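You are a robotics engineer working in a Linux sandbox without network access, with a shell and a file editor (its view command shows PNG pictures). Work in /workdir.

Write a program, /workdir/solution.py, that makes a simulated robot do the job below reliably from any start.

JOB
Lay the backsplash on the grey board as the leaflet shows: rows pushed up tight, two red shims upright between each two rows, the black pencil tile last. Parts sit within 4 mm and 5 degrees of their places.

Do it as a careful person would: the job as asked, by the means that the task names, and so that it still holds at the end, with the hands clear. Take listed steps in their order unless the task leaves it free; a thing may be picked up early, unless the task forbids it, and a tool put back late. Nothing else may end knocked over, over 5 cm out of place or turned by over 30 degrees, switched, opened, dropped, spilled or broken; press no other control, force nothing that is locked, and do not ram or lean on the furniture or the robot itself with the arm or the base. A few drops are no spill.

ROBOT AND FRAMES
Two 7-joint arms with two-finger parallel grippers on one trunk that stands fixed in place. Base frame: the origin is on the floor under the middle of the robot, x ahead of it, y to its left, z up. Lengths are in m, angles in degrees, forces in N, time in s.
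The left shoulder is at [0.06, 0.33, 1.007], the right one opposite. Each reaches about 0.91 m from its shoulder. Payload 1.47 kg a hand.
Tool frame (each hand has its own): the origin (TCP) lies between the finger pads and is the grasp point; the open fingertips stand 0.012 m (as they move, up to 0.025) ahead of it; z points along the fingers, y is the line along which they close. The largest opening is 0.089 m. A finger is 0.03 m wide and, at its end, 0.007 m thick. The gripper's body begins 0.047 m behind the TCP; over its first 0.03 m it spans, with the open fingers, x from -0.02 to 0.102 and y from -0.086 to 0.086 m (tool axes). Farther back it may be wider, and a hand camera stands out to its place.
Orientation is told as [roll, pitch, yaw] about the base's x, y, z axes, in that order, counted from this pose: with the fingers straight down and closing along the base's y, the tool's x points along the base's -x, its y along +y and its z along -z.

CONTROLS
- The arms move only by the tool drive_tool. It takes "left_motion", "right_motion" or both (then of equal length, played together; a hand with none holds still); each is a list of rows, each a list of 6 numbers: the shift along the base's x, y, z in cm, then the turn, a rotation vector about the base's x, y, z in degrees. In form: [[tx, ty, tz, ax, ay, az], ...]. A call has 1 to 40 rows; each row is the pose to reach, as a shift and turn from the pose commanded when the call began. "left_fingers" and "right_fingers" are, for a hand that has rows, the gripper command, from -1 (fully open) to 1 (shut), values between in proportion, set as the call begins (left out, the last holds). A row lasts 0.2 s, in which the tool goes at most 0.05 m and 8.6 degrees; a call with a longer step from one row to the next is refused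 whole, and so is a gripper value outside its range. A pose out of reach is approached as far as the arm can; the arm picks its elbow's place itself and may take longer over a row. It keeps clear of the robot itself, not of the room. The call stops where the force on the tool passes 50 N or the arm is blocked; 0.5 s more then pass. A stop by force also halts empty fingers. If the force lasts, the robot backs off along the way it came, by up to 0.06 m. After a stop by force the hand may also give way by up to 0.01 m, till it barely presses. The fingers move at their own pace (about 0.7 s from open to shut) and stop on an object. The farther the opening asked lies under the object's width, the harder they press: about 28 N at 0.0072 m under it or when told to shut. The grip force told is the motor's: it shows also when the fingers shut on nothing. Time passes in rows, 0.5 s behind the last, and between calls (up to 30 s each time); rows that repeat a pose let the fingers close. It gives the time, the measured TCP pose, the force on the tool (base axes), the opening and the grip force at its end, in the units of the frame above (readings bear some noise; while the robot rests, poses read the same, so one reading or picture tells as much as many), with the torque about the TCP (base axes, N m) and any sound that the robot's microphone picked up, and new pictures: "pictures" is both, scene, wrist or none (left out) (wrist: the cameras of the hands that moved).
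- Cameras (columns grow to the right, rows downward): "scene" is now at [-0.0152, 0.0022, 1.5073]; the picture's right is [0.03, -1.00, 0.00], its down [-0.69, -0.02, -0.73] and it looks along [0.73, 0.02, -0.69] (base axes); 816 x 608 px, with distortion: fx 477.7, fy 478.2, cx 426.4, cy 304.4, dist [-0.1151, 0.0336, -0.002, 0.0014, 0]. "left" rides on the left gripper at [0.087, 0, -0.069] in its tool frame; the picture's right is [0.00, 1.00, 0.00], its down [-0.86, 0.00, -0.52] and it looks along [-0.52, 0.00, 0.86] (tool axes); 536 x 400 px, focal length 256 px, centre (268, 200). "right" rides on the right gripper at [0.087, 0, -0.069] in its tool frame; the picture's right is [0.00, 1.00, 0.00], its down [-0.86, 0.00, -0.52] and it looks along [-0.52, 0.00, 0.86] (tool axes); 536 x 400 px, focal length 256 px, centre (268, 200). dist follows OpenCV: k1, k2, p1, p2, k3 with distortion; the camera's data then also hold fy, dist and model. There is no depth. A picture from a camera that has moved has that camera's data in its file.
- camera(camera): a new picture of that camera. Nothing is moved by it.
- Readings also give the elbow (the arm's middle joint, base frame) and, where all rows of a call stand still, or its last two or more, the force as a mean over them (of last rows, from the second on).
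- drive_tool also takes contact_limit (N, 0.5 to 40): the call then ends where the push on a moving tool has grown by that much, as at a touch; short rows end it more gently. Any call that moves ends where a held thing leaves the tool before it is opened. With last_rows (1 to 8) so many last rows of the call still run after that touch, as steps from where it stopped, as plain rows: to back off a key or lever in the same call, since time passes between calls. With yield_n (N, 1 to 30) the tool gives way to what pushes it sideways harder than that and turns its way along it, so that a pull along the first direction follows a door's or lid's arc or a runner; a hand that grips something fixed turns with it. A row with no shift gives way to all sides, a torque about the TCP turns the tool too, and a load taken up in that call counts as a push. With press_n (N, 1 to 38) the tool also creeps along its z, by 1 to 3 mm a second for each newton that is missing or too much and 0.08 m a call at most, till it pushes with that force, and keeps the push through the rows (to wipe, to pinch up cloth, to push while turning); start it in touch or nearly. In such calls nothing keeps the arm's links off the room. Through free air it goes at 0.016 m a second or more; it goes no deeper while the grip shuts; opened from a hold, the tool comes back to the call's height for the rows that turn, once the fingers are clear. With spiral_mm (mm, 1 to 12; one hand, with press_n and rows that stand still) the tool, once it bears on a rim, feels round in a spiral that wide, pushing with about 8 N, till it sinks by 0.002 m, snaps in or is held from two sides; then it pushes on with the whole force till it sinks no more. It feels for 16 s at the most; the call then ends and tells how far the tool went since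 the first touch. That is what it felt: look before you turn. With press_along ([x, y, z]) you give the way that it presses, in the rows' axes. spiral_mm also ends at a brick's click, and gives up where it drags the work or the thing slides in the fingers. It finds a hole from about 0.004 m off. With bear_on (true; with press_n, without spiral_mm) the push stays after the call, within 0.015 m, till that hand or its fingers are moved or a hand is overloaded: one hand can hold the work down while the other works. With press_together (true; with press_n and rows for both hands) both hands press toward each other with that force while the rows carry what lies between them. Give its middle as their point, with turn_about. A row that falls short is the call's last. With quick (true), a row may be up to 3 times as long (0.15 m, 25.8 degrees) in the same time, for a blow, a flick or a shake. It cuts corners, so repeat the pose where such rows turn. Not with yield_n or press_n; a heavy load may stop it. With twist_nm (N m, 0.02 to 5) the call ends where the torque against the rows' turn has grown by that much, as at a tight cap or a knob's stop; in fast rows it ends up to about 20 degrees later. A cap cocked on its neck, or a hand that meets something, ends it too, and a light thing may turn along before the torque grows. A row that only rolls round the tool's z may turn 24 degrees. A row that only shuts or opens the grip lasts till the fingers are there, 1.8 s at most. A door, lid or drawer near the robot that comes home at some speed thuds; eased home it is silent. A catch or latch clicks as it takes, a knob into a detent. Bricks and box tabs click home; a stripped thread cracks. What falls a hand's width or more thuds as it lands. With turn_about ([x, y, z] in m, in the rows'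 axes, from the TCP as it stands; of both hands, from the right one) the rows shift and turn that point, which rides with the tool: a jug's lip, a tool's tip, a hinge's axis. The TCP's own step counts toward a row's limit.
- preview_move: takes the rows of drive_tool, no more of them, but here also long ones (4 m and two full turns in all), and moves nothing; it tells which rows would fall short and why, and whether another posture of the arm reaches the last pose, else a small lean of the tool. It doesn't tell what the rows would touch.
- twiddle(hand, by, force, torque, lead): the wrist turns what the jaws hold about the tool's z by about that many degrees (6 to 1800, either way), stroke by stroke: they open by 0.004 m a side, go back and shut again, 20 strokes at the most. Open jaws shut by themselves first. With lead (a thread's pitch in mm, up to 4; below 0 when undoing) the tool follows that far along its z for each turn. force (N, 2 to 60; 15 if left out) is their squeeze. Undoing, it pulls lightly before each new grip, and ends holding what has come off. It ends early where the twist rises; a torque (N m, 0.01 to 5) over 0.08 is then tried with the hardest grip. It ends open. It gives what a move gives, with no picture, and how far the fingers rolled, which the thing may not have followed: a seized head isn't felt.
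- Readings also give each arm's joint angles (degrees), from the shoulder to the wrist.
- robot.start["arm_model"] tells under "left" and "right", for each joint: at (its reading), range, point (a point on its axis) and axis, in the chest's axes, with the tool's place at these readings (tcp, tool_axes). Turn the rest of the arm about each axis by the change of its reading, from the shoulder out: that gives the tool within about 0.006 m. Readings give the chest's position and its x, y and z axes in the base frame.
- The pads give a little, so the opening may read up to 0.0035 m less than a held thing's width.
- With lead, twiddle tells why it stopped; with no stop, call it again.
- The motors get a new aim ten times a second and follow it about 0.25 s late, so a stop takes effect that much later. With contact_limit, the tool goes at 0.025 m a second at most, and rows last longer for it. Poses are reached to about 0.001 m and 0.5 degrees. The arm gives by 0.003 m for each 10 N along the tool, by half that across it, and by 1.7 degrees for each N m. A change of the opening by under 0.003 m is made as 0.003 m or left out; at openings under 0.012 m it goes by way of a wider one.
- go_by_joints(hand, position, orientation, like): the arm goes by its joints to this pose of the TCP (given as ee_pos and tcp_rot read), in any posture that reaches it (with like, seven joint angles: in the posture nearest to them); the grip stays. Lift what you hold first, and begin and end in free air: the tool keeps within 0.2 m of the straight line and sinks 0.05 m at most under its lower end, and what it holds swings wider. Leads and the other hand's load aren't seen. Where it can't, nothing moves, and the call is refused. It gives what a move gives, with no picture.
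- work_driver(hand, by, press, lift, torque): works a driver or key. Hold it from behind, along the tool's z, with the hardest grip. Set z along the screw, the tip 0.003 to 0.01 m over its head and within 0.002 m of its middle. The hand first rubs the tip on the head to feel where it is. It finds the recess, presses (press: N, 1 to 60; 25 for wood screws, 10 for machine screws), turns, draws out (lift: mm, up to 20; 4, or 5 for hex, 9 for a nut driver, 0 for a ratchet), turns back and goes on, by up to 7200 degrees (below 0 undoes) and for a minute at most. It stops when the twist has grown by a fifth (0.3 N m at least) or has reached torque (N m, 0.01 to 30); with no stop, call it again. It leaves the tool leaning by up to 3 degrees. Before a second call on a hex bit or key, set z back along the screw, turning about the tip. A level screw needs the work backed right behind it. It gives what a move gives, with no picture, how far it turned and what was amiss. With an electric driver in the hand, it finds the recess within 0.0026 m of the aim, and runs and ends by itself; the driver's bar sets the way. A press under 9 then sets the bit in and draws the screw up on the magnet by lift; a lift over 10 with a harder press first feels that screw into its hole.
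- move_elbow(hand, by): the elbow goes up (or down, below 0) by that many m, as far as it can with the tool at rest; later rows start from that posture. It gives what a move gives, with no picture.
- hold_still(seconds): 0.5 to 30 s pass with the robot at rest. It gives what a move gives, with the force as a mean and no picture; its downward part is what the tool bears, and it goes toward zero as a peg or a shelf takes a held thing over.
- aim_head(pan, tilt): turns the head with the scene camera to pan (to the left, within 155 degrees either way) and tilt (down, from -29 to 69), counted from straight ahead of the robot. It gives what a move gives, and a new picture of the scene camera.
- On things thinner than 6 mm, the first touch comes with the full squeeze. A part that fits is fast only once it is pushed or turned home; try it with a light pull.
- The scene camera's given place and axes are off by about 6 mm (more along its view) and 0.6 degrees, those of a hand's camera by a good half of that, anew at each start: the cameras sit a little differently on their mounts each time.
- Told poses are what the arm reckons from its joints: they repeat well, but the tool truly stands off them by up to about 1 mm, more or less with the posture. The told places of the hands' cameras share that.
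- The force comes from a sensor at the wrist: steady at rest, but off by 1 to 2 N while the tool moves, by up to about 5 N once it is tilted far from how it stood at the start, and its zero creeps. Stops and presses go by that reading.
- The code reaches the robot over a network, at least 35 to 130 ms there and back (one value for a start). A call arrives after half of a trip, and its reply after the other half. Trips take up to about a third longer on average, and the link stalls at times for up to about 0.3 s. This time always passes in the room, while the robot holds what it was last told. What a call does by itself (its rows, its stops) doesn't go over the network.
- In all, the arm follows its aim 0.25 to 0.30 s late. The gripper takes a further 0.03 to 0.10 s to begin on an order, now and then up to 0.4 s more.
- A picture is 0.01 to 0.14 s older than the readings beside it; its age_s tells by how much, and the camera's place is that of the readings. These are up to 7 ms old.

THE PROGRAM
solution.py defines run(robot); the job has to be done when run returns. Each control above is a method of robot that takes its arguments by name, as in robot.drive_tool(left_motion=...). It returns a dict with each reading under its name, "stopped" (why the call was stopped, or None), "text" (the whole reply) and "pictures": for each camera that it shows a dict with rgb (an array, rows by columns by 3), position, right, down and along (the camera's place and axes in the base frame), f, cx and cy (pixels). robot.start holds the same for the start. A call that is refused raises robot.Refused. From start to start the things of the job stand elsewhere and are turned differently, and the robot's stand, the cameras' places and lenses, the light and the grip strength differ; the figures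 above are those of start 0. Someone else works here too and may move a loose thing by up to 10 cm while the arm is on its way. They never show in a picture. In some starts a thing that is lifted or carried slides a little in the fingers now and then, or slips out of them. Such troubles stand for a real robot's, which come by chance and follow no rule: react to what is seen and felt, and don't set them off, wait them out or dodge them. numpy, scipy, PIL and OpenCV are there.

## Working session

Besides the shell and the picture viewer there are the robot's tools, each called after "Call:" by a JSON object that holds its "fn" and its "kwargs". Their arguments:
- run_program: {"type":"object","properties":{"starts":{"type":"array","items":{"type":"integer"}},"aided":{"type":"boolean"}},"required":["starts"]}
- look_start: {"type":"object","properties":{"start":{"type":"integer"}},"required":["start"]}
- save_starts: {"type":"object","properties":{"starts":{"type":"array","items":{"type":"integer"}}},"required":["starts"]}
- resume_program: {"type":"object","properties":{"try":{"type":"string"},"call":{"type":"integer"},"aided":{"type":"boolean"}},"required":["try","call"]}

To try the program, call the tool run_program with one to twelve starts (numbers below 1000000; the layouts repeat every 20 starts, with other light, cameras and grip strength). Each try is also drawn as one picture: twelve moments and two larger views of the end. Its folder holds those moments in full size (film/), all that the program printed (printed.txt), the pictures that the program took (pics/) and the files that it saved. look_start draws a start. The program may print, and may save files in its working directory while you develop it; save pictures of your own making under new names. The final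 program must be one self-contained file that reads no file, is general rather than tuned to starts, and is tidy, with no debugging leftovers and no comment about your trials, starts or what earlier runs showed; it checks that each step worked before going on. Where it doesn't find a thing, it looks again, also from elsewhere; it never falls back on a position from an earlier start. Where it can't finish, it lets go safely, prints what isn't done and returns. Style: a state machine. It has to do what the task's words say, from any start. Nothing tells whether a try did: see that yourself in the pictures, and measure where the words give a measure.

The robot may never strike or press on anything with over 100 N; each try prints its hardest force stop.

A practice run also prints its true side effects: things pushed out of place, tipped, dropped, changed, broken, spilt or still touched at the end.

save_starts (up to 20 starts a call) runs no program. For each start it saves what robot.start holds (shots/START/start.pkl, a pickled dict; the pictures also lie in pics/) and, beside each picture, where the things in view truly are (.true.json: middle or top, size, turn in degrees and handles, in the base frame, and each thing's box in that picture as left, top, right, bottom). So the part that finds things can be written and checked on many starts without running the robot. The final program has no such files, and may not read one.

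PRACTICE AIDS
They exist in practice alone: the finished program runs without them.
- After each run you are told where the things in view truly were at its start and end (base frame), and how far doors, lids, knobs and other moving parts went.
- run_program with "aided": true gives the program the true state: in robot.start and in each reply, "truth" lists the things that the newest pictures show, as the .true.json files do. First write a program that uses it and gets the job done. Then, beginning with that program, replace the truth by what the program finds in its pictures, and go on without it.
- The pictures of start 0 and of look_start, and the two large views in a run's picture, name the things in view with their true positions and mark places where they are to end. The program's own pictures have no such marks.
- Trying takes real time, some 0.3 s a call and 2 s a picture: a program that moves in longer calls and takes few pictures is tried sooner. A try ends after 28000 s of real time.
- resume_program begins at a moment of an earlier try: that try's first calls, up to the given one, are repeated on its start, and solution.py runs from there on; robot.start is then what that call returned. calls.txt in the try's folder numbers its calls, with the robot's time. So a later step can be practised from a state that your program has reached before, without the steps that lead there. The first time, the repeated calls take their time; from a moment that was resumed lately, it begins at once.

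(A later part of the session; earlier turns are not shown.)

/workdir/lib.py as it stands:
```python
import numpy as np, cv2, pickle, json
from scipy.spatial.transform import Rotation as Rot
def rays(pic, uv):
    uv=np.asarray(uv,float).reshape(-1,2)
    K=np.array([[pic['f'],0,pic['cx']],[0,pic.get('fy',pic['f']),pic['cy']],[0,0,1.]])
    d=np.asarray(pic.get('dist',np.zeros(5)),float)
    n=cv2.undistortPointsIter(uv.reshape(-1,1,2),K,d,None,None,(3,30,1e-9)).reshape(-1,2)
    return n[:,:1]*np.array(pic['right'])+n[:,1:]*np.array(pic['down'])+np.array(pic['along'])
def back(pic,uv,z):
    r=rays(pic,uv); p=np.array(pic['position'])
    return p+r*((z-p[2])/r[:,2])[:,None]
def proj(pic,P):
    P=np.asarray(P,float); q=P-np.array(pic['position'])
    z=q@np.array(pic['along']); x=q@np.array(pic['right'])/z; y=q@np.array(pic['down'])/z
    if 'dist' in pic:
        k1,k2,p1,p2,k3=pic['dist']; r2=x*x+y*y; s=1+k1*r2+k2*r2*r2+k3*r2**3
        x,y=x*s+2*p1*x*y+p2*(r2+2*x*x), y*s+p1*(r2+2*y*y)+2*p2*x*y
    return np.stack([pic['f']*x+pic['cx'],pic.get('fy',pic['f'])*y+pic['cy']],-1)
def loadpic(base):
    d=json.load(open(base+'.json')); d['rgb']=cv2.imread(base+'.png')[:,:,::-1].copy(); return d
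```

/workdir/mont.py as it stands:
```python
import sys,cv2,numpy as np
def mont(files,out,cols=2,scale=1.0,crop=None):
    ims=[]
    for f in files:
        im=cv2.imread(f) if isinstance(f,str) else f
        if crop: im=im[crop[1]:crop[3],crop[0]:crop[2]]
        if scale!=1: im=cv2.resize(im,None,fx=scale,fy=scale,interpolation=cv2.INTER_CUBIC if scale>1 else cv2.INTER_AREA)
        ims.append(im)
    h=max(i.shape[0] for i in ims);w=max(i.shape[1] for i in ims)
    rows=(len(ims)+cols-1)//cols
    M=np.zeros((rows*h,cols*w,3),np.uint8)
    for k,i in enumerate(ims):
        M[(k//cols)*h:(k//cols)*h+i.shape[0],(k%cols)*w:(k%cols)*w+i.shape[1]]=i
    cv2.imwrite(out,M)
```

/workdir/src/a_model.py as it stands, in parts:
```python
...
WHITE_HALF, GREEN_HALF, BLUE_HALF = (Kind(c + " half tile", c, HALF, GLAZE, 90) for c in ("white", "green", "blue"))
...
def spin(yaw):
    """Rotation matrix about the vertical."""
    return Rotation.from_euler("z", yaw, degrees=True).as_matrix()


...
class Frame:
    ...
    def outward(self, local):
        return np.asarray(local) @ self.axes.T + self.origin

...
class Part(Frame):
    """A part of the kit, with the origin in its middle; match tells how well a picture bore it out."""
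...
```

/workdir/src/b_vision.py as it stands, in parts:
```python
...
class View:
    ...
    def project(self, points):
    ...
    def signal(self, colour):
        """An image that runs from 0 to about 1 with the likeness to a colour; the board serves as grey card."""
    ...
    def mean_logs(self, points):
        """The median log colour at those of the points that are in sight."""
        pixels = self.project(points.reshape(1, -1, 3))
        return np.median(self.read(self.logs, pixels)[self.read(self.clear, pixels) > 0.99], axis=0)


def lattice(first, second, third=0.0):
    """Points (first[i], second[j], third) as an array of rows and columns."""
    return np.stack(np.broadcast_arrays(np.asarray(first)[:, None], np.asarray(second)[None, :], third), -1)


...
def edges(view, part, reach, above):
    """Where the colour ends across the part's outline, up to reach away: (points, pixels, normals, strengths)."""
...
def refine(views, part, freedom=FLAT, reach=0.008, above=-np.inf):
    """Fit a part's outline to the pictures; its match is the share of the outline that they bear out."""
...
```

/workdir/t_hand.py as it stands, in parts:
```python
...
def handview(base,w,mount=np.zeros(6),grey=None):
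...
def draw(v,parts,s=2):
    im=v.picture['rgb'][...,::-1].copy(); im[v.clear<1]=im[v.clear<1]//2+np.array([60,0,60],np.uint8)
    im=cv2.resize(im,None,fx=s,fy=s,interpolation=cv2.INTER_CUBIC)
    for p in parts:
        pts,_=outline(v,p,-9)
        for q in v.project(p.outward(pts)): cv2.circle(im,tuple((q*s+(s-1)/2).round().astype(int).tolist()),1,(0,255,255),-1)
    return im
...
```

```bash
    def carry(self):
        """Carry the part round the laid rows to above its slot, and see how it sits in the fingers."""
        arm, board = self.arm, self.bench.board
        above = self.pose_for(self.bench.target(self.slot, self.slot.slack).origin + CARRY_HEIGHT * UP)
        route = [at_height(arm.pose, max(above[2], arm.pose[2] + 0.02)), above]
        behind = board.inward(above[:3])[0] - board.inward(arm.pose[:3])[0]
        if self.slot.kind is PENCIL:
            route.insert(1, pose_at(route[0][:3], *above[3:]))
        elif self.slot.row and behind > 0.03:
            route.insert(1, pose_at(route[0][:3] + board.axes[:, 0] * behind, *(route[0][3:] + above[3:]) / 2))
        view = arm.glide(*route, look=True)
        if abs(arm.opening - self.held.kind.size[1] + 0.001) > 0.003:
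            raise Setback(f"the {self.held.kind.name} left the fingers")
        seen = refine([view], self.in_hand(), (0.01, 0.001, 0.003, 0.5, 5, 1), 0.01)
        if seen.match > 0.6:
            tool = arm.tool
            self.held = Part(tool.inward(seen.origin) * (1, 0, 1), tool.axes.T @ seen.axes, seen.kind)
        return State.SET_DOWN

    def set_down(self):
        arm, slot, board = self.arm, self.slot, self.bench.board
        origin = self.bench.target(slot, slot.slack).origin
        if slot.kind is PENCIL:
            pose = self.thread_pencil(origin)
        else:
            pose = self.pose_for(origin)
            at_end = abs(slot.v) + slot.kind.size[0] / 2 > BOARD.size[1] / 2 - 0.002
            inside = pose - pose_at(board.axes[:, 1] * np.sign(slot.v) * 0.0025 * at_end, 0)
            arm.glide(at_height(inside, arm.pose[2]), raised(inside, 0.015))
            if arm.feel(raised(inside, 0.003), step=0.002):
                raise Setback(f"the {slot.kind.name} met something above its place")
            if at_end:
                pose = pose + (inside - pose) * 0.25
                if arm.feel(raised(pose, 0.003)):
                    pose = at_height(arm.pose + (inside - pose) * 0.4, pose[2])
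        if not arm.feel(raised(pose, 0.002), raised(pose, -0.004)):
            raise Setback(f"the {slot.kind.name} did not come to rest")
        slot.part, slot.tight = self.bench.target(slot, slot.slack), False
        arm.set_fingers(arm.opening + (0.009 if slot.kind is SHIM else 0.0045))
        self.held = None
        return State.INSPECT

    def thread_pencil(self, origin):
        """The pencil tile just fits: dip one end, feel for the batten with it, then level the tile about that end."""
        arm, dip = self.arm, 5.0
        way = self.bench.board.axes[:, 1] * -arm.sign

        def dipped(pitch, shift, height):
            rise = np.sin(np.radians(pitch)) * PENCIL.size[0] / 2
            return self.pose_for(origin + way * shift + (rise + height) * UP, -pitch)

        arm.glide(dipped(dip, -0.012, 0.02))
        if arm.feel(dipped(dip, -0.012, 0.004), step=0.002) or not arm.feel(dipped(dip, 0.012, 0.004), limit=2.5):
            raise Setback("the pencil tile did not find the batten")
        shift = (arm.pose - dipped(dip, 0, 0.004))[:3] @ way - 0.0006
        if arm.feel(dipped(dip, shift, 0.004), dipped(0, shift, 0.004), step=0.002):
            raise Setback("the pencil tile does not go between the battens")
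        return dipped(0, shift, 0.0)

    def inspect(self):
        """Rise from the part and see where it has come to lie."""
        arm, slot = self.arm, self.slot
        view = arm.glide(raised(arm.pose, 0.012), raised(arm.pose, 0.06), look=True)
        if slot.kind is SHIM:
            seen = max((refine([view], replace(slot.part, axes=slot.part.axes @ Rotation.from_euler("y", lean, degrees=True).as_matrix(),
                                                origin=slot.part.origin + slot.part.axes[:, 0] * 0.015 * np.sin(np.radians(lean))),
                               (0.002, 0.005, 0.001, 3, 10, 5), above=self.bench.board.origin[2] + 0.014)
                        for lean in (-25, 0, 25)), key=lambda part: part.match)
        else:
            seen = refine([view], slot.part)
        if seen.match > 0.5:
            slot.part = seen
        return State.CHOOSE

    # -- pushing a row up tight

    def pusher(self, slot):
        """The arm, its pose at the touch with the part where it is to end, and the opening for the push."""
        board, target = self.bench.board, self.bench.target(slot)
        opening = min(slot.kind.size[0] - 0.024, 0.07)
        for tilt in TILTS:
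            sine, cosine = np.sin(np.radians(tilt)), np.cos(np.radians(tilt))
            lead = FINGER_WIDTH / 2 * cosine + (0.0065 / cosine - fingertip(opening)) * sine
            pose = pose_at(board.outward((slot.u + target.half[1] + lead, slot.v, 0.003 + hang(opening, tilt))), board.yaw, tilt)
            start = pose + pose_at(board.axes[:, 0] * (slot.slack + 0.006), 0)
            for arm in sorted(self.arms, key=lambda arm: arm.stretch(start)):
                if self.reachable(arm, start):
                    return arm, pose, opening
        raise Setback(f"the {slot} is out of reach for the push")

    def push(self):
        """Push a part toward the near batten with the edges of both fingers, which also squares it."""
        slot, way = self.slot, pose_at(self.bench.board.axes[:, 0], 0)
        arm, pose, opening = self.pusher(slot)
        self.take(arm)
        start = pose + way * (max(self.bench.error(slot)[0], 0) + 0.005)
        self.hover(start, opening)
        arm.glide(raised(start, 0.015))
        if arm.feel(start, step=0.003, limit=4.0):
            raise Setback(f"the fingers met something behind the {slot}")
        goal = pose - way * 0.005 * slot.backed
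        arm.feel(goal, goal, limit=5.0 if slot.backed else 3.5)
        left = (arm.tool.origin - pose[:3]) @ way[:3]
        slot.part, slot.tight = self.bench.target(slot, max(left, 0)), True
        arm.glide(arm.pose + way * 0.004, raised(arm.pose + way * 0.004, 0.052))
        return State.CHOOSE

    def check(self):
        """Measure all that is laid, from above."""
        bench, board = self.bench, self.bench.board
        pose = pose_at(board.outward((0.085, 0.0, 0.15)), board.yaw, 20)
        self.take(self.arm if self.reachable(self.arm, pose, 0) else min(self.arms, key=lambda arm: arm.stretch(pose)))
        view = self.arm.glide(pose, opening=0.0, look=True)
        for slot in bench.slots:
            if slot.part:
                if slot.kind is SHIM:
                    seen = refine([view], bench.target(slot), (0.001, 0.005, 0, 3, 5, 2), 0.006, board.origin[2] + 0.013)
                else:
                    seen = refine([view], slot.part, reach=0.003)
                slot.part = seen
        self.rows_checked += 1
        return State.CHOOSE

    # -- trouble and the end

    def recover(self):
        if self.setbacks > SETBACKS_ALLOWED:
            return State.FINISH
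        arm = self.arm
        if arm:
            if self.held or arm.opening < 0.06:
                arm.set_fingers(arm.opening + 0.005)
            self.held = None
            arm.glide(raised(arm.pose, 0.05))
        return State.SURVEY if self.head_mount.any() else State.FIND_BOARD

    def finish(self):
        for arm in self.arms:
            arm.rest()
        missing = [str(slot) for slot in self.bench.slots if not slot.part] if self.bench else ["everything"]
        print("Not done: " + "; ".join(missing) if missing else "The backsplash is laid.")
        return State.DONE


def run(robot):
    Job(robot).run()
EOF
python3 - <<'EOF'
s=open('/workdir/src/a_model.py').read()
s=s.replace('''    def corners(self, margin=0.0):
        signs = np.array([(x, y, z) for x in (-1, 1) for y in (-1, 1) for z in (-1, 1)])
        return self.outward(signs * (self.half + margin))
''','''    @property
    def top(self):
        """The height of the middle of the upper face."""
        return self.origin[2] + self.half[abs(self.axes[2]).argmax()]
''')
open('/workdir/src/a_model.py','w').write(s)
EOF
cat > src/z_dev.py <<'EOF'


# ================================================================================== development logging only
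import time as _time, traceback as _tb
np.set_printoptions(precision=4, suppress=True, linewidth=200)
_LOG = open("log.txt", "w")
def _p(*a):
    print(*a, file=_LOG); _LOG.flush()
_J = []
def _pp(part):
    b = _J[0].bench.board
    e = Rotation.from_matrix(b.axes.T @ part.axes).as_euler("xyz", degrees=True)
    return "%s uvh %s rpy %s m%.2f" % (part.kind.name, (b.inward(part.origin) * 1000).round(1), e.round(1), part.match)
class _Robot:
    def __init__(s, r):
        s._r = r; s.start = r.start; s.Refused = r.Refused; s.n = 0; s.t = 0; s.truth = []
    def __getattr__(s, name):
        f = getattr(s._r, name)
        def g(**k):
            s.n += 1
            r = f(**k); s.t = r.get("t", s.t)
            side = k.get("hand") or ("left" if "left_motion" in k else "right" if "right_motion" in k else None)
            if side:
                b = _J[0].bench.board if _J[0].bench else Frame(np.zeros(3), np.eye(3))
                _p("   #%d t%.1f %s %s n%d uvh%s rot%s F%s w%.4f j%s %s %s" % (
                    s.n, s.t, name[:5], side[0], len(k.get(side + "_motion", [])), (b.inward(r[side + "_ee_pos"]) * 1000).round(1),
                    np.array(r[side + "_tcp_rot"]).round(1), np.array(r[side + "_ft_force"]).round(1), r[side + "_grip_width"],
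                    np.array(r[side + "_joint angles"]).round().astype(int),
                    " ".join("%s=%s" % (a, k[a]) for a in ("contact_limit", "press_n") if a in k) + (" PIC" if r.get("pictures") else ""), (r["stopped"] or "")[:110]))
            else:
                _p("   #%d %s" % (s.n, name))
            if r.get("pictures") and r.get("truth"):
                s.truth = r["truth"]["things"] if isinstance(r["truth"], dict) else r["truth"]
                if side and _J[0].bench:
                    for t in s.truth:
                        if np.linalg.norm(np.array(t["centre"][:2]) - r[side + "_ee_pos"][:2]) < 0.035:
                            _p("        TRUE", t["name"], (b.inward(t["centre"]) * 1000).round(1), t["yaw"], "tilt", t["tilt"])
            return r
        return g
def _wrap_state(name):
    f = getattr(Job, name)
    def g(self):
        t0 = _time.process_time()
        _p("%s [%s]" % (name.upper(), self.slot))
        try:
            r = f(self)
        except Setback as e:
            _p("  SETBACK", e); print("  at call", self.robot.n); raise
        if name == "calibrate":
            _p("  board", self.bench.board.origin, self.bench.board.yaw, [a.mount * 1000 for a in self.arms], self.head_mount * 1000)
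        if name == "survey":
            for p in self.bench.loose: _p("  loose", _pp(p))
        if name == "approach": _p("  seen", _pp(self.part), self.plan and (self.plan.arm.side, self.plan.pose[3:], self.plan.room))
        if name in ("grip", "carry") and self.held: _p("  held", _pp(self.in_hand()), "in tool", (self.held.origin * 1000).round(1), Rotation.from_matrix(self.held.axes * (1, -1, -1)).as_euler("xyz", degrees=True).round(1))
        if name in ("inspect", "push") and self.slot.part: _p("  laid", _pp(self.slot.part), "err", (np.array(self.bench.error(self.slot)) * (1000, 1000, 1)).round(1))
        if name == "check":
            for s in self.bench.slots:
                if s.part: _p("  check", _pp(s.part), "err", (np.array(self.bench.error(s)) * (1000, 1000, 1)).round(1))
        dt = _time.process_time() - t0
        if dt > 1.5: _p("  cpu %.1f" % dt)
        return r
    setattr(Job, name, g)
for _s in State:
    if _s is not State.DONE: _wrap_state(_s.name.lower())
def run(robot):
    r = _Robot(robot); j = Job(r); _J.append(j)
    try:
        j.run()
    except Exception:
        _p(_tb.format_exc()); print(_tb.format_exc())
    print("calls", r.n, "t", r.t, "setbacks", j.setbacks)
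    if j.bench: print("board", j.bench.board.origin, round(j.bench.board.yaw, 2))
EOF
cat > build.sh <<'EOF'
#!/bin/bash
cd /workdir
if [ "$1" = final ]; then cat src/[a-y]_*.py > solution.py; else cat src/[a-z]_*.py > solution.py; fi
python3 -m py_compile solution.py && wc -l solution.py
EOF
chmod +x build.sh; sed -i 's/^SETBACKS_ALLOWED = 12/SETBACKS_ALLOWED = 2/' src/e_job.py; ./build.sh
cat > t_shim.py <<'EOF'
import sys
from t_hand import *
exec(open('src/d_bench.py').read()+open('src/e_job.py').read())
class R: start={}
j=Job(R); j.bench=Bench(Frame(np.array([0.32,0.01,0.751]),np.eye(3)))
v=View(loadpic('runs/006_start2/pics/004_scene')); v.grey=j.grey_card(v)
j.bench.loose=j.tiles_in(v,SPAN_U,SPAN_V)+j.shims_in(v)
for p in j.bench.loose: print(p.kind.name,j.bench.board.inward(p.origin),p.match)
t=time.time(); print(j.choose(),j.slot,j.plan,time.time()-t)
for s in j.bench.slots:
    g=[j.best_grip(p,s) for p in j.bench.loose if p.kind is s.kind]
    print(s,[(x.arm.side[0],x.pose[3:].round(),round(x.room,4)) if x else None for x in g], j.pusher(s)[1][4] if s.kind is not SHIM else '')
EOF
python3 t_shim.py
```

```text
1133 solution.py
blue half tile [ 0.1544 -0.3081 -0.006 ] 0.95
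blue tile [ 0.0627 -0.4108 -0.006 ] 0.990909090909091
blue tile [ 0.1972 -0.4092 -0.006 ] 0.990909090909091
pencil tile [ 0.1069 -0.2241 -0.003 ] 0.9210526315789473
green tile [ 0.0332 -0.2937 -0.006 ] 1.0
green half tile [ 0.1571  0.3887 -0.006 ] 1.0
white tile [ 0.0379  0.4158 -0.006 ] 1.0
green half tile [ 0.2347 -0.3145 -0.006 ] 1.0
white tile [ 0.0591  0.3102 -0.006 ] 1.0
white tile [ 0.2004  0.3094 -0.006 ] 1.0
white half tile [ 0.2471  0.3826 -0.006 ] 1.0
white tile [ 0.2225  0.1948 -0.006 ] 1.0
white tile [ 0.0492  0.2289 -0.006 ] 1.0
shim [ 0.2978 -0.3464  0.013 ] 1.0
shim [ 0.2983 -0.2851  0.013 ] 1.0
shim [ 0.2997 -0.2234  0.013 ] 1.0
shim [0.3035 0.2338 0.013 ] 1.0
shim [0.3037 0.2959 0.013 ] 1.0
shim [0.3046 0.3588 0.013 ] 1.0
State.APPROACH green tile of row 1 at -28 mm Grip(cost=np.float64(2.7128426717320133), arm=<t_hand.Arm object at 0x7f73ed6c25d0>, pose=array([ 0.3532, -0.2837,  0.7646, -2.3966,  0.    ]), room=0.018) 0.12349843978881836
white tile of row 1 at +82 mm [('l', array([14.,  0.]), 0.018), ('l', array([-8.,  0.]), 0.018), ('l', array([4., 0.]), 0.018), ('l', array([0., 0.]), np.float64(0.0125)), ('l', array([10.,  0.]), 0.018)] 0.0
green tile of row 1 at -28 mm [('r', array([-2.,  0.]), 0.018)] 0.0
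blue half tile of row 1 at -110 mm [('r', array([-11.,   0.]), 0.018)] 0.0
green half tile of row 2 at +110 mm [('l', array([-16.,   0.]), 0.018), ('r', array([11.,  0.]), 0.018)] 0.0
white tile of row 2 at +28 mm [('l', array([14.,  0.]), 0.018), ('l', array([-8.,  0.]), 0.018), ('l', array([4., 0.]), 0.018), ('l', array([0., 0.]), np.float64(0.0125)), ('l', array([10.,  0.]), 0.018)] 0.0
white tile of row 2 at -82 mm [('l', array([14.,  0.]), 0.018), ('l', array([-8.,  0.]), 0.018), ('l', array([4., 0.]), 0.018), ('l', array([0., 0.]), np.float64(0.0125)), ('l', array([10.,  0.]), 0.018)] 0.0
shim of row 2 at +110 mm [('r', array([0., 0.]), 0.018), ('r', array([ 0., 20.]), 0.018), ('r', array([ 0., 20.]), 0.018), ('l', array([ 0., 20.]), 0.018), ('l', array([ 0., 20.]), 0.018), ('l', array([0., 0.]), 0.018)] 
shim of row 2 at -110 mm [('r', array([0., 0.]), 0.018), ('r', array([ 0., 20.]), 0.018), ('r', array([ 0., 20.]), 0.018), ('l', array([ 0., 20.]), 0.018), ('l', array([ 0., 20.]), 0.018), ('l', array([0., 0.]), 0.018)] 
blue tile of row 3 at +82 mm [('r', array([-33.,   0.]), 0.018), ('r', array([-16.,   0.]), 0.018)] 0.0
white tile of row 3 at -28 mm [('l', array([14.,  0.]), 0.018), ('l', array([-8.,  0.]), 0.018), ('l', array([4., 0.]), 0.018), ('l', array([0., 0.]), np.float64(0.0125)), ('l', array([10.,  0.]), 0.018)] 0.0
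green half tile of row 3 at -110 mm [('l', array([-16.,   0.]), 0.018), ('r', array([11.,  0.]), 0.018)] 0.0
shim of row 3 at +110 mm [('r', array([0., 0.]), 0.018), ('r', array([ 0., 20.]), 0.018), ('r', array([ 0., 20.]), 0.018), ('l', array([ 0., 20.]), 0.018), ('l', array([ 0., 20.]), 0.018), ('l', array([0., 0.]), 0.018)] 
shim of row 3 at -110 mm [('r', array([0., 0.]), 0.018), ('r', array([ 0., 20.]), 0.018), ('r', array([ 0., 20.]), 0.018), ('l', array([ 0., 20.]), 0.018), ('l', array([ 0., 20.]), 0.018), ('l', array([0., 0.]), 0.018)] 
white half tile of row 4 at +110 mm [('l', array([-10.,   0.]), 0.018)] 0.0
blue tile of row 4 at +28 mm [('r', array([-33.,   0.]), 0.018), ('r', array([-16.,   0.]), 0.018)] 0.0
white tile of row 4 at -82 mm [('l', array([14.,  0.]), 0.018), ('l', array([-8.,  0.]), 0.018), ('l', array([4., 0.]), 0.018), ('l', array([0., 0.]), np.float64(0.0125)), ('l', array([10.,  0.]), 0.018)] 0.0
shim of row 4 at +110 mm [('r', array([0., 0.]), 0.018), ('r', array([ 0., 20.]), 0.018), ('r', array([ 0., 20.]), 0.018), ('l', array([ 0., 20.]), 0.018), ('l', array([ 0., 20.]), 0.018), ('l', array([0., 0.]), 0.018)] 
shim of row 4 at -110 mm [('r', array([0., 0.]), 0.018), ('r', array([ 0., 20.]), 0.018), ('r', array([ 0., 20.]), 0.018), ('l', array([ 0., 20.]), 0.018), ('l', array([ 0., 20.]), 0.018), ('l', array([0., 0.]), 0.018)] 
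pencil tile of row 5 at +0 mm [('r', array([-8.,  0.]), 0.018)] 10.0
```

Call:
{"fn": "run_program", "kwargs": {"starts": [2], "aided": true}}

```text
start 2: the program ran to its end; ended at 105 s after 38 calls; force stops 0; side effects: none; picture: runs/007_start2/film.png
truly, at the start (base frame, m): white tile middle [0.361, 0.232, 0.745], turned 10.0 degrees; green tile middle [0.35, -0.29, 0.745], turned -2.0 degrees; blue half tile middle [0.47, -0.304, 0.745], turned -7.0 degrees; green half tile middle [0.468, 0.391, 0.745], turned -16.0 degrees; white tile middle [0.509, 0.312, 0.745], turned 4.0 degrees; white tile middle [0.349, 0.418, 0.745], turned 14.0 degrees; tile shim middle [0.615, 0.362, 0.764], turned -90.0 degrees; tile shim middle [0.615, -0.218, 0.764], turned -90.0 degrees; blue tile middle [0.514, -0.406, 0.745], turned -14.0 degrees; white tile middle [0.37, 0.313, 0.745], turned -8.0 degrees; green half tile middle [0.55, -0.31, 0.745], turned 12.0 degrees; tile shim middle [0.615, 0.3, 0.764], turned -90.0 degrees; tile shim middle [0.615, -0.28, 0.764], turned -90.0 degrees; white half tile middle [0.555, 0.384, 0.745], turned -8.0 degrees; blue tile middle [0.379, -0.408, 0.745], turned -32.0 degrees; white tile middle [0.533, 0.198, 0.745], turned 0.0 degrees
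truly, at the end (base frame, m): white tile middle [0.361, 0.232, 0.745], turned 10.0 degrees; green tile middle [0.357, -0.017, 0.756], turned 90.0 degrees; blue half tile middle [0.47, -0.304, 0.745], turned -7.0 degrees; green half tile middle [0.468, 0.391, 0.745], turned -16.0 degrees; white tile middle [0.509, 0.312, 0.745], turned 4.0 degrees; white tile middle [0.349, 0.418, 0.745], turned 14.0 degrees; tile shim middle [0.615, 0.362, 0.764], turned -90.0 degrees; tile shim middle [0.615, -0.218, 0.764], turned -90.0 degrees; blue tile middle [0.514, -0.406, 0.745], turned -14.0 degrees; white tile middle [0.37, 0.313, 0.745], turned -8.0 degrees; green half tile middle [0.55, -0.31, 0.745], turned 12.0 degrees; tile shim middle [0.615, 0.3, 0.764], turned -90.0 degrees; tile shim middle [0.615, -0.28, 0.764], turned -90.0 degrees; white half tile middle [0.555, 0.384, 0.745], turned -8.0 degrees; blue tile middle [0.379, -0.408, 0.745], turned -32.0 degrees; white tile middle [0.533, 0.198, 0.745], turned 0.0 degrees
  at call 29
Setback in APPROACH: the blue half tile is not where it was
  at call 33
Setback in APPROACH: the blue half tile is not where it was
  at call 37
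Setback in APPROACH: the blue half tile is not where it was
Not done: white tile of row 1 at +82 mm; blue half tile of row 1 at -110 mm; green half tile of row 2 at +110 mm; white tile of row 2 at +28 mm; white tile of row 2 at -82 mm; shim of row 2 at +110 mm; shim of row 2 at -110 mm; blue tile of row 3 at +82 mm; white tile of row 3 at -28 mm; green half tile of row 3 at -110 mm; shim of row 3 at +110 mm; shim of row 3 at -110 mm; white half tile of row 4 at +110 mm; blue tile of row 4 at +28 mm; white tile of row 4 at -82 mm; shim of row 4 at +110 mm; shim of row 4 at -110 mm; pencil tile of row 5 at +0 mm
calls 38 t 105.3 setbacks 3
board [0.3208 0.0097 0.751 ] 0.09
```

```bash
cd /workdir && ls runs/007_start2 && grep -v loose runs/007_start2/log.txt | cut -c1-200 | head -60; python3 -c "
from mont import mont
d='runs/007_start2/pics/'
import glob
mont(sorted(glob.glob(d+'*right.png'))[-6:],'v/a.png',3)"
```

```text
calls.txt
film
film.png
log.txt
pics
printed.txt
solution.py
FIND_BOARD [None]
   #1 t3.6 go_by l n0 uvh[ 299.7  419.9 1019.6] rot[   0.     0.2 -179.8] F[-0.1  0.3  0.2] w0.0887 j[-18 -45  -2 146  -1  80 -19]  
   #2 t6.8 go_by r n0 uvh[ 299.9 -419.6 1019.9] rot[  -0.2    0.1 -179.9] F[ 0.1 -0.2 -0.2] w0.0887 j[-19 -45  -1 145  -1  80 -20]  
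   #3 aim_head
CALIBRATE [None]
   #4 t12.3 drive l n17 uvh[109.9  -0.1 190.5] rot[  -0.1   19.8 -179.8] F[0.1 0.2 0.1] w0.0000 j[-29 -10  71 130  -7  39  48]  PIC 
   #5 t16.8 drive l n19 uvh[129.9   0.2 179.5] rot[ 0.  15.  89.8] F[-0.1  0.1  0.1] w0.0000 j[-14   6  48 122  11  47 -63]  PIC 
   #6 t18.4 drive l n5 uvh[130.2  60.5  90.1] rot[-0.1  0.2 89.9] F[-0.3 -0.1  0. ] w0.0000 j[ -8  14  41 126 -13  44 -48]  PIC 
   #7 t22.9 drive l n19 uvh[70.  89.9 80. ] rot[   0.1    0.2 -180. ] F[-0.3 -0.1  0.1] w0.0000 j[ -1   1  34 141  -1  38  34]  PIC 
   #8 t24.2 drive l n3 uvh[69.8 89.9 36.2] rot[   0.1    0.2 -180. ] F[-0.1  0.1  0.2] w0.0000 j[  0   9  32 142 -10  30  40]  
   #9 t27.6 drive l n31 uvh[70.  89.6 24.5] rot[  0.1   0.2 180. ] F[-0.7  0.3  0.8] w0.0000 j[ -3  12  34 142 -14  29  43] contact_limit=3.5 stopped in row 14 (left hand): the force on the tool chang
   #10 t32.0 drive l n19 uvh[-30.5 402.5 269.3] rot[   0.1    0.2 -180. ] F[-0.4 -0.1  0. ] w0.0000 j[-17 -45  -3 145  -2  80 -18]  
   #11 t36.2 drive r n18 uvh[110.6   0.6 189.8] rot[  -0.4   19.9 -180. ] F[-0.2 -0.3 -0.1] w0.0000 j[-55  -9 100 125  -9  40  52]  PIC 
   #12 t40.7 drive r n19 uvh[129.6   0.2 180. ] rot[ -0.1  15.  -89.6] F[-0.1  0.1 -0.2] w0.0000 j[-88 -14 121 116  32  52 -74]  PIC 
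   #13 t42.4 drive r n5 uvh[130.  -59.9  89.8] rot[ -0.4   0.3 -89.8] F[-0.2  0.   0. ] w0.0000 j[-91 -25 124 120  28  49 -75]  PIC 
   #14 t46.9 drive r n19 uvh[ 70.2 -89.8  79.8] rot[  -0.1    0.1 -179.9] F[-0.2 -0.1  0. ] w0.0000 j[-63 -31  98 134  42  50   7]  PIC 
   #15 t48.1 drive r n3 uvh[ 70.2 -89.5  36.5] rot[  -0.1    0.1 -179.9] F[-0.2  0.   0. ] w0.0000 j[-71 -33 109 134  48  44   3]  
   #16 t51.8 drive r n31 uvh[ 70.4 -89.5  24.6] rot[  -0.1    0.1 -179.8] F[-0.3  0.1  0. ] w0.0000 j[-74 -34 112 134  50  43   2] contact_limit=3.5 stopped in row 15 (right hand): the force on the to
  board [0.3208 0.0097 0.751 ] 0.08946873392129968 [array([ 2.6373,  2.0849, -0.9862, -3.6359,  5.05  , -2.1944]), array([-1.0868, -2.445 , -3.304 ,  3.877 ,  7.6661, -0.1636])] [ 0.985  -1.8629 -1.98
SURVEY [None]
   #17 t56.6 drive r n20 uvh[ -21.6 -429.3  269.2] rot[  -0.1    0.1 -179.9] F[-0.3  0.   0. ] w0.0000 j[-44 -48  17 145  12  82 -35]  
   #18 camera
CHOOSE [None]
APPROACH [green tile of row 1 at -28 mm]
   #19 t60.7 drive r n10 uvh[  30.1 -299.8   77.6] rot[ -0.4   0.1 178.2] F[-0.1 -0.2 -0.1] w0.0796 j[-36 -28  48 161  32  43 -14]  PIC 
        TRUE green tile [  28.7 -299.7   -6. ] -2.0 tilt 0
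  seen green tile uvh [  29.2 -301.    -6. ] rpy [ 0.   0.  -2.1] m0.99 ('right', array([-1.9766,  0.    ]), 0.018)
GRIP [green tile of row 1 at -28 mm]
   #20 t62.4 drive r n5 uvh[  28.9 -301.    25.5] rot[ -0.4   0.1 178.3] F[-0.4 -0.2  0. ] w0.0604 j[-43 -15  57 164  29  27 -11]  
   #21 t64.2 drive r n6 uvh[  29.4 -301.    13.1] rot[ -0.4   0.1 178.2] F[-0.2 -0.2  0.1] w0.0604 j[-47 -10  60 164  24  23  -8] contact_limit=4.0 
   #22 t65.8 drive r n4 uvh[  29.5 -300.8   13.2] rot[ -0.1   0.2 178.2] F[-0.5 -0.3 -0.1] w0.0500 j[-47 -10  61 164  24  22  -8]  
  held green tile uvh [  29.2 -300.8   -6. ] rpy [ 0.   0.  -2.1] m0.00 in tool [-0.4  0.  19.2] [-0.1 -0.2  0.2]
CARRY [green tile of row 1 at -28 mm]
   #23 t70.9 drive r n22 uvh[ 36.  -27.2  76.4] rot[ -0.3   0.3 -89.7] F[-0.2 -0.2 -1.1] w0.0500 j[-21  15  68 135 -21  41 -29]  PIC 
        TRUE green tile [ 36.2 -27.8  57. ] 90.0 tilt 0
  held green tile uvh [ 35.9 -28.   56.2] rpy [ 0.6  0.6 90.2] m0.00 in tool [-0.9  0.  20.1] [ 0.3 -0.9  0.1]
SET_DOWN [green tile of row 1 at -28 mm]
   #24 t72.5 drive r n5 uvh[ 35.4 -27.4  39.9] rot[ -0.3   0.8 -89.7] F[-0.2  0.2 -1.1] w0.0500 j[-14  21  58 136 -29  36 -23]  
   #25 t74.5 drive r n7 uvh[ 36.1 -27.2  28.1] rot[ -0.3   0.8 -89.7] F[-0.1  0.2 -1. ] w0.0500 j[-11  23  55 136 -32  35 -21] contact_limit=3.0 
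   #26 t76.7 drive r n9 uvh[ 36.3 -27.   24.8] rot[ -0.4   0.7 -89.7] F[-0.4  0.3  0.3] w0.0500 j[-10  23  54 136 -33  35 -20] contact_limit=3.0 stopped in row 8 (right hand): the force on the tool ch
   #27 t78.3 drive r n4 uvh[ 36.3 -27.1  24.8] rot[ -0.4   0.7 -89.7] F[-0.2  0.2 -0.2] w0.0544 j[-10  23  54 136 -33  35 -20]  
INSPECT [green tile of row 1 at -28 mm]
   #28 t80.0 drive r n5 uvh[ 36.4 -27.   84.5] rot[ -0.2   0.8 -89.7] F[-0.1  0.1 -0.2] w0.0544 j[-23  13  69 135 -17  41 -32]  PIC 
        TRUE green tile [ 36.2 -26.8   5. ] 90.0 tilt 0
  laid green tile uvh [ 36.1 -27.6   5. ] rpy [ 0.   0.  90.4] m0.98 err [11.1 -0.1  0.4]
CHOOSE [green tile of row 1 at -28 mm]
APPROACH [blue half tile of row 1 at -110 mm]
   #29 t84.7 drive r n20 uvh[ 150.7 -313.8   77.3] rot[ -0.4   0.1 173.8] F[-0.2  0.2 -0.4] w0.0804 j[-49   4  52 140  -4  38  13]  PIC 
        TRUE blue half tile [ 148.7 -313.9   -6. ] -7.0 tilt 0
  SETBACK the blue half tile is not where it was
RECOVER [blue half tile of row 1 at -110 mm]
   #30 t86.0 drive r n3 uvh[ 150.9 -313.9  127.9] rot[ -0.3   0.2 173.8] F[-0.3  0.  -0.3] w0.0804 j[-54  -7  58 137   9  47   3]  
SURVEY [blue half tile of row 1 at -110 mm]
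   #31 t88.6 drive r n10 uvh[ -21.8 -429.4  269.2] rot[ -0.3   0.2 179.9] F[-0.3  0.  -0.3] w0.0804 j[-47 -48  18 145  14  82 -36]  
   #32 camera
  cpu 1.6
CHOOSE [blue half tile of row 1 at -110 mm]
APPROACH [blue half tile of row 1 at -110 mm]
   #33 t93.3 drive r n12 uvh[ 151.  -313.    77.2] rot[ -0.2   0.1 176.2] F[-0.1 -0.1 -0.1] w0.0804 j[-54   5  58 140  -6  38  12]  PIC 
        TRUE blue half tile [ 148.7 -313.9   -6. ] -7.0 tilt 0
```

View /workdir/v/a.png

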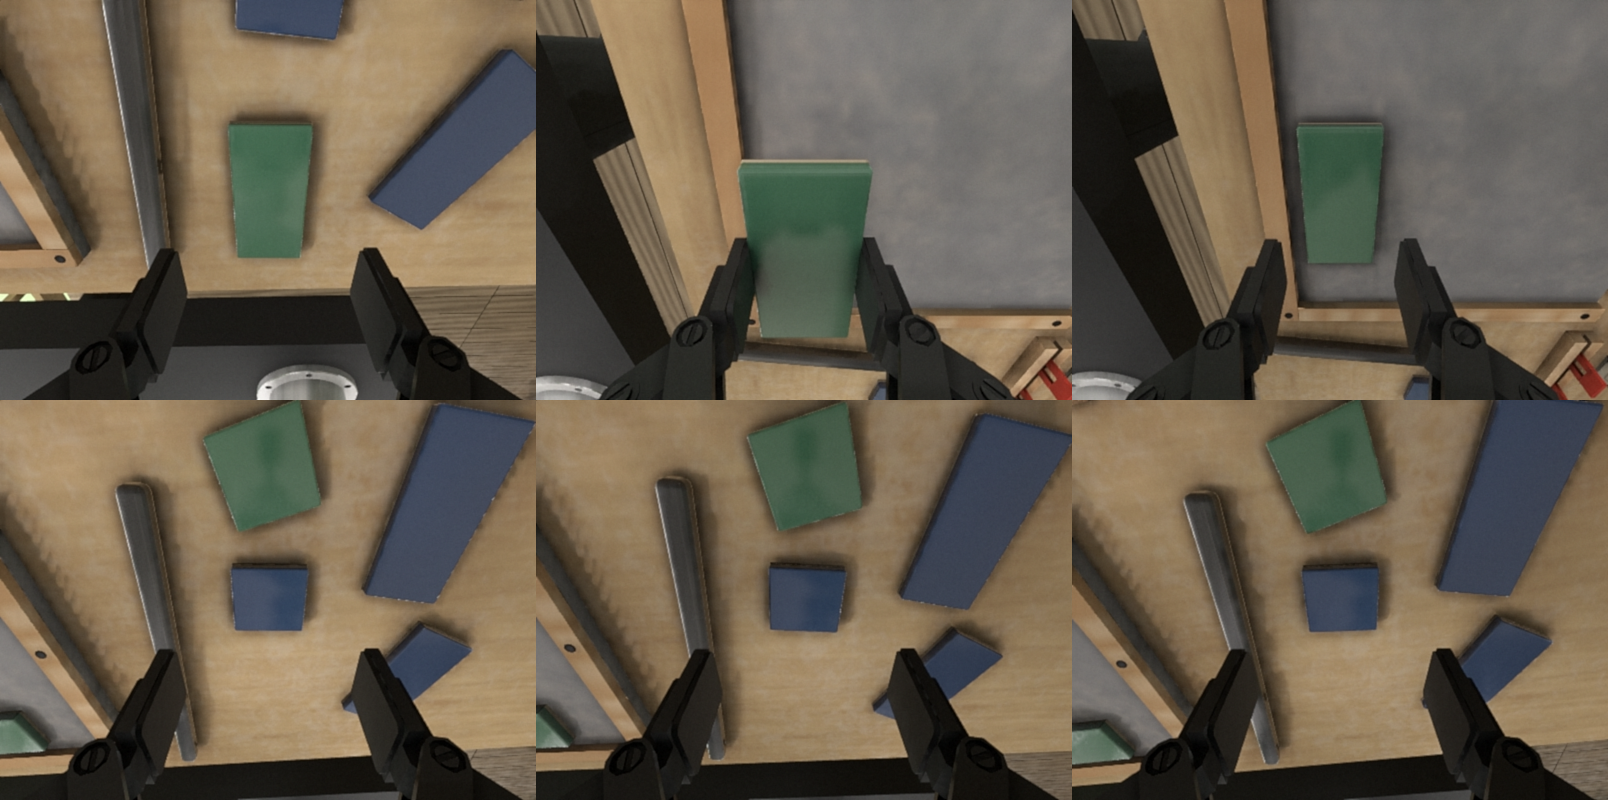

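```bash
cd /workdir && cat > t1.py <<'EOF'
from t_hand import *
d='runs/007_start2/pics/'; m=np.array([-1.0868, -2.445 , -3.304 ,  3.877 ,  7.6661, -0.1636])/1000
v=handview(d+'011_right',0.0,m); grey=v.mean_logs(lattice(np.linspace(0.35,0.55,10),np.linspace(-0.1,0.1,10),0.751)); print(grey)
v=handview(d+'029_right',0.08,m,grey)
p=Part(np.array([0.4715,-0.304,0.745]),spin(-6),BLUE_HALF)
r=refine([v],p); print(r)
pts,px,n,st=edges(v,r,0.001,-9)
print(np.c_[pts*1000,((v.project(r.outward(pts))-px)*n).sum(1),st][::4].round(2))
a=draw(v,[r],6)[140*6:250*6,210*6:330*6]; b=cv2.resize(cv2.cvtColor((v.signal('blue')*255).astype(np.uint8),cv2.COLOR_GRAY2BGR),None,fx=6,fy=6,interpolation=0)[140*6:250*6,210*6:330*6]
mont([a,b],'v/a.png')
EOF
python3 t1.py
```

```text
Traceback (most recent call last):
  File "/workdir/t1.py", line 3, in <module>
    v=handview(d+'011_right',0.0,m); grey=v.mean_logs(lattice(np.linspace(0.35,0.55,10),np.linspace(-0.1,0.1,10),0.751)); print(grey)
  File "/workdir/t_hand.py", line 7, in handview
    pic=loadpic(base); side=base.split('_')[-1]
  File "/workdir/lib.py", line 20, in loadpic
    d=json.load(open(base+'.json')); d['rgb']=cv2.imread(base+'.png')[:,:,::-1].copy(); return d
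                ~~~~^^^^^^^^^^^^^^
FileNotFoundError: [Errno 2] No such file or directory: 'runs/007_start2/pics/011_right.json'
```

View /workdir/v/a.png

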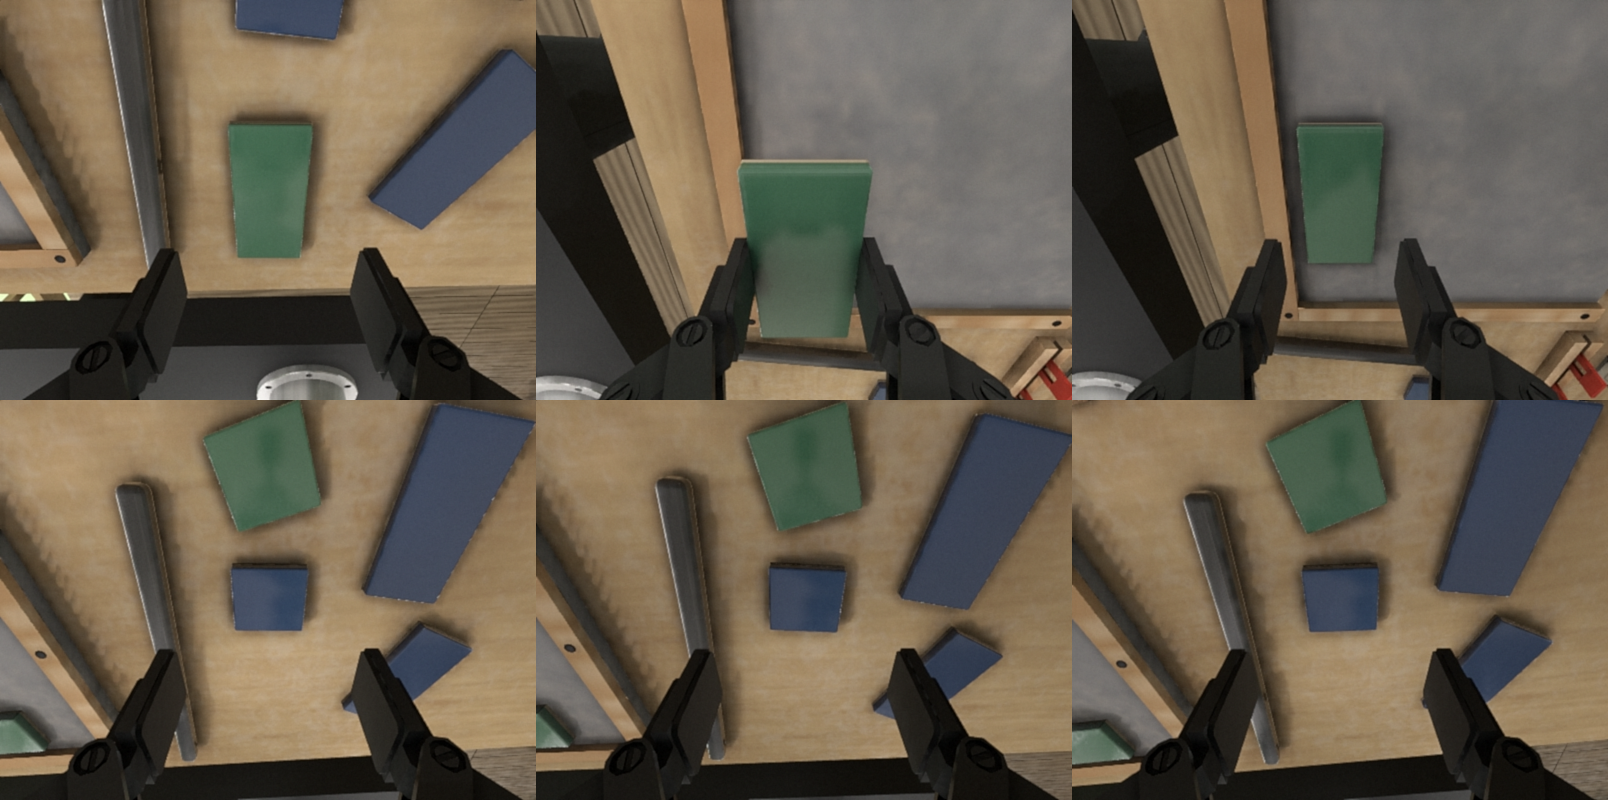

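```bash
cd /workdir && ls runs/007_start2/pics/*.png | xargs -n1 basename | tr '\n' ' '; head -c 900 runs/007_start2/calls.txt; cat runs/007_start2/pics/$(ls runs/007_start2/pics | grep right.json | tail -1)
```

```text
000_left.png 000_right.png 000_scene.png 004_scene.png 005_left.png 006_left.png 008_left.png 009_left.png 015_right.png 016_right.png 018_right.png 019_right.png 025_scene.png 026_right.png 031_right.png 038_right.png 039_right.png 043_scene.png 044_right.png 048_scene.png 049_right.png 1 3.6 s go_by_joints
2 6.8 s go_by_joints
3 7.8 s aim_head
4 12.3 s drive_tool
5 16.8 s drive_tool
6 18.4 s drive_tool
7 22.9 s drive_tool
8 24.2 s drive_tool
9 27.6 s drive_tool
10 32.0 s drive_tool
11 36.2 s drive_tool
12 40.7 s drive_tool
13 42.4 s drive_tool
14 46.9 s drive_tool
15 48.1 s drive_tool
16 51.8 s drive_tool
17 56.6 s drive_tool
18 56.6 s camera
19 60.7 s drive_tool
20 62.4 s drive_tool
21 64.2 s drive_tool
22 65.8 s drive_tool
23 70.9 s drive_tool
24 72.5 s drive_tool
25 74.5 s drive_tool
26 76.7 s drive_tool
27 78.3 s drive_tool
28 80.0 s drive_tool
29 84.7 s drive_tool
30 86.0 s drive_tool
31 88.6 s drive_tool
32 88.6 s camera
33 93.3 s drive_tool
34 94.6 s drive_tool
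35 97.2 s drive_tool
36 97.3 s camera
37 102.1 s drive_tool
38 105.3 s drive_tool
{"position": [0.5574, -0.319, 0.8976], "right": [-0.1625, -0.9866, -0.0068], "down": [-0.8474, 0.136, 0.5133], "along": [-0.5056, 0.0892, -0.8581], "f": 256.1, "cx": 268.0, "cy": 200.0, "age_s": 0.014}
```

```bash
cd /workdir && sed -i "s/011_right/015_right/; s/029_right/039_right/" t1.py && python3 t1.py
```

```text
[4.7611 4.7346 4.7115]
Part(origin=array([ 0.4697, -0.3051,  0.745 ]), axes=array([[ 0.9933,  0.1156,  0.    ],
       [-0.1156,  0.9933,  0.    ],
       [ 0.    ,  0.    ,  1.    ]]), kind=Kind(name='blue half tile', colour='blue', size=(0.05, 0.05, 0.01), glaze=(0.005, 0.0095), turn=90), match=np.float64(0.64))
[[-22.   -25.     4.5    2.59   0.9 ]
 [-14.67 -25.     4.5    1.76   1.51]
 [ -7.33 -25.     4.5    1.21   1.43]
 [  0.   -25.     4.5    1.23   1.5 ]
 [  7.33 -25.     4.5    1.11   1.51]
 [ 14.67 -25.     4.5    1.13   1.59]
 [ 22.   -25.     4.5    1.16   1.52]
 [-16.5   25.     4.5    0.37   1.37]
 [ -9.17  25.     4.5    0.25   1.45]
 [ -1.83  25.     4.5    0.26   1.43]
 [  5.5   25.     4.5    0.17   1.32]
 [ 12.83  25.     4.5    0.03   1.47]
 [ 20.17  25.     4.5    0.4    1.42]
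 [-25.   -18.33   4.5    3.     1.31]
 [-25.   -11.     4.5    3.     1.36]
 [-25.    -3.67   4.5    3.     1.33]
 [-25.     3.67   4.5    3.28   1.41]
 [-25.    11.     4.5    3.28   1.49]
 [-25.    18.33   4.5    3.19   1.56]
 [ 25.   -20.17   0.     0.19   1.53]
 [ 25.   -12.83   0.     0.31   1.56]
 [ 25.    -5.5    0.    -0.11   1.53]
 [ 25.     1.83   0.     0.01   1.57]
 [ 25.     9.17   0.     0.01   1.7 ]
 [ 25.    16.5    0.     0.04   1.8 ]]
```

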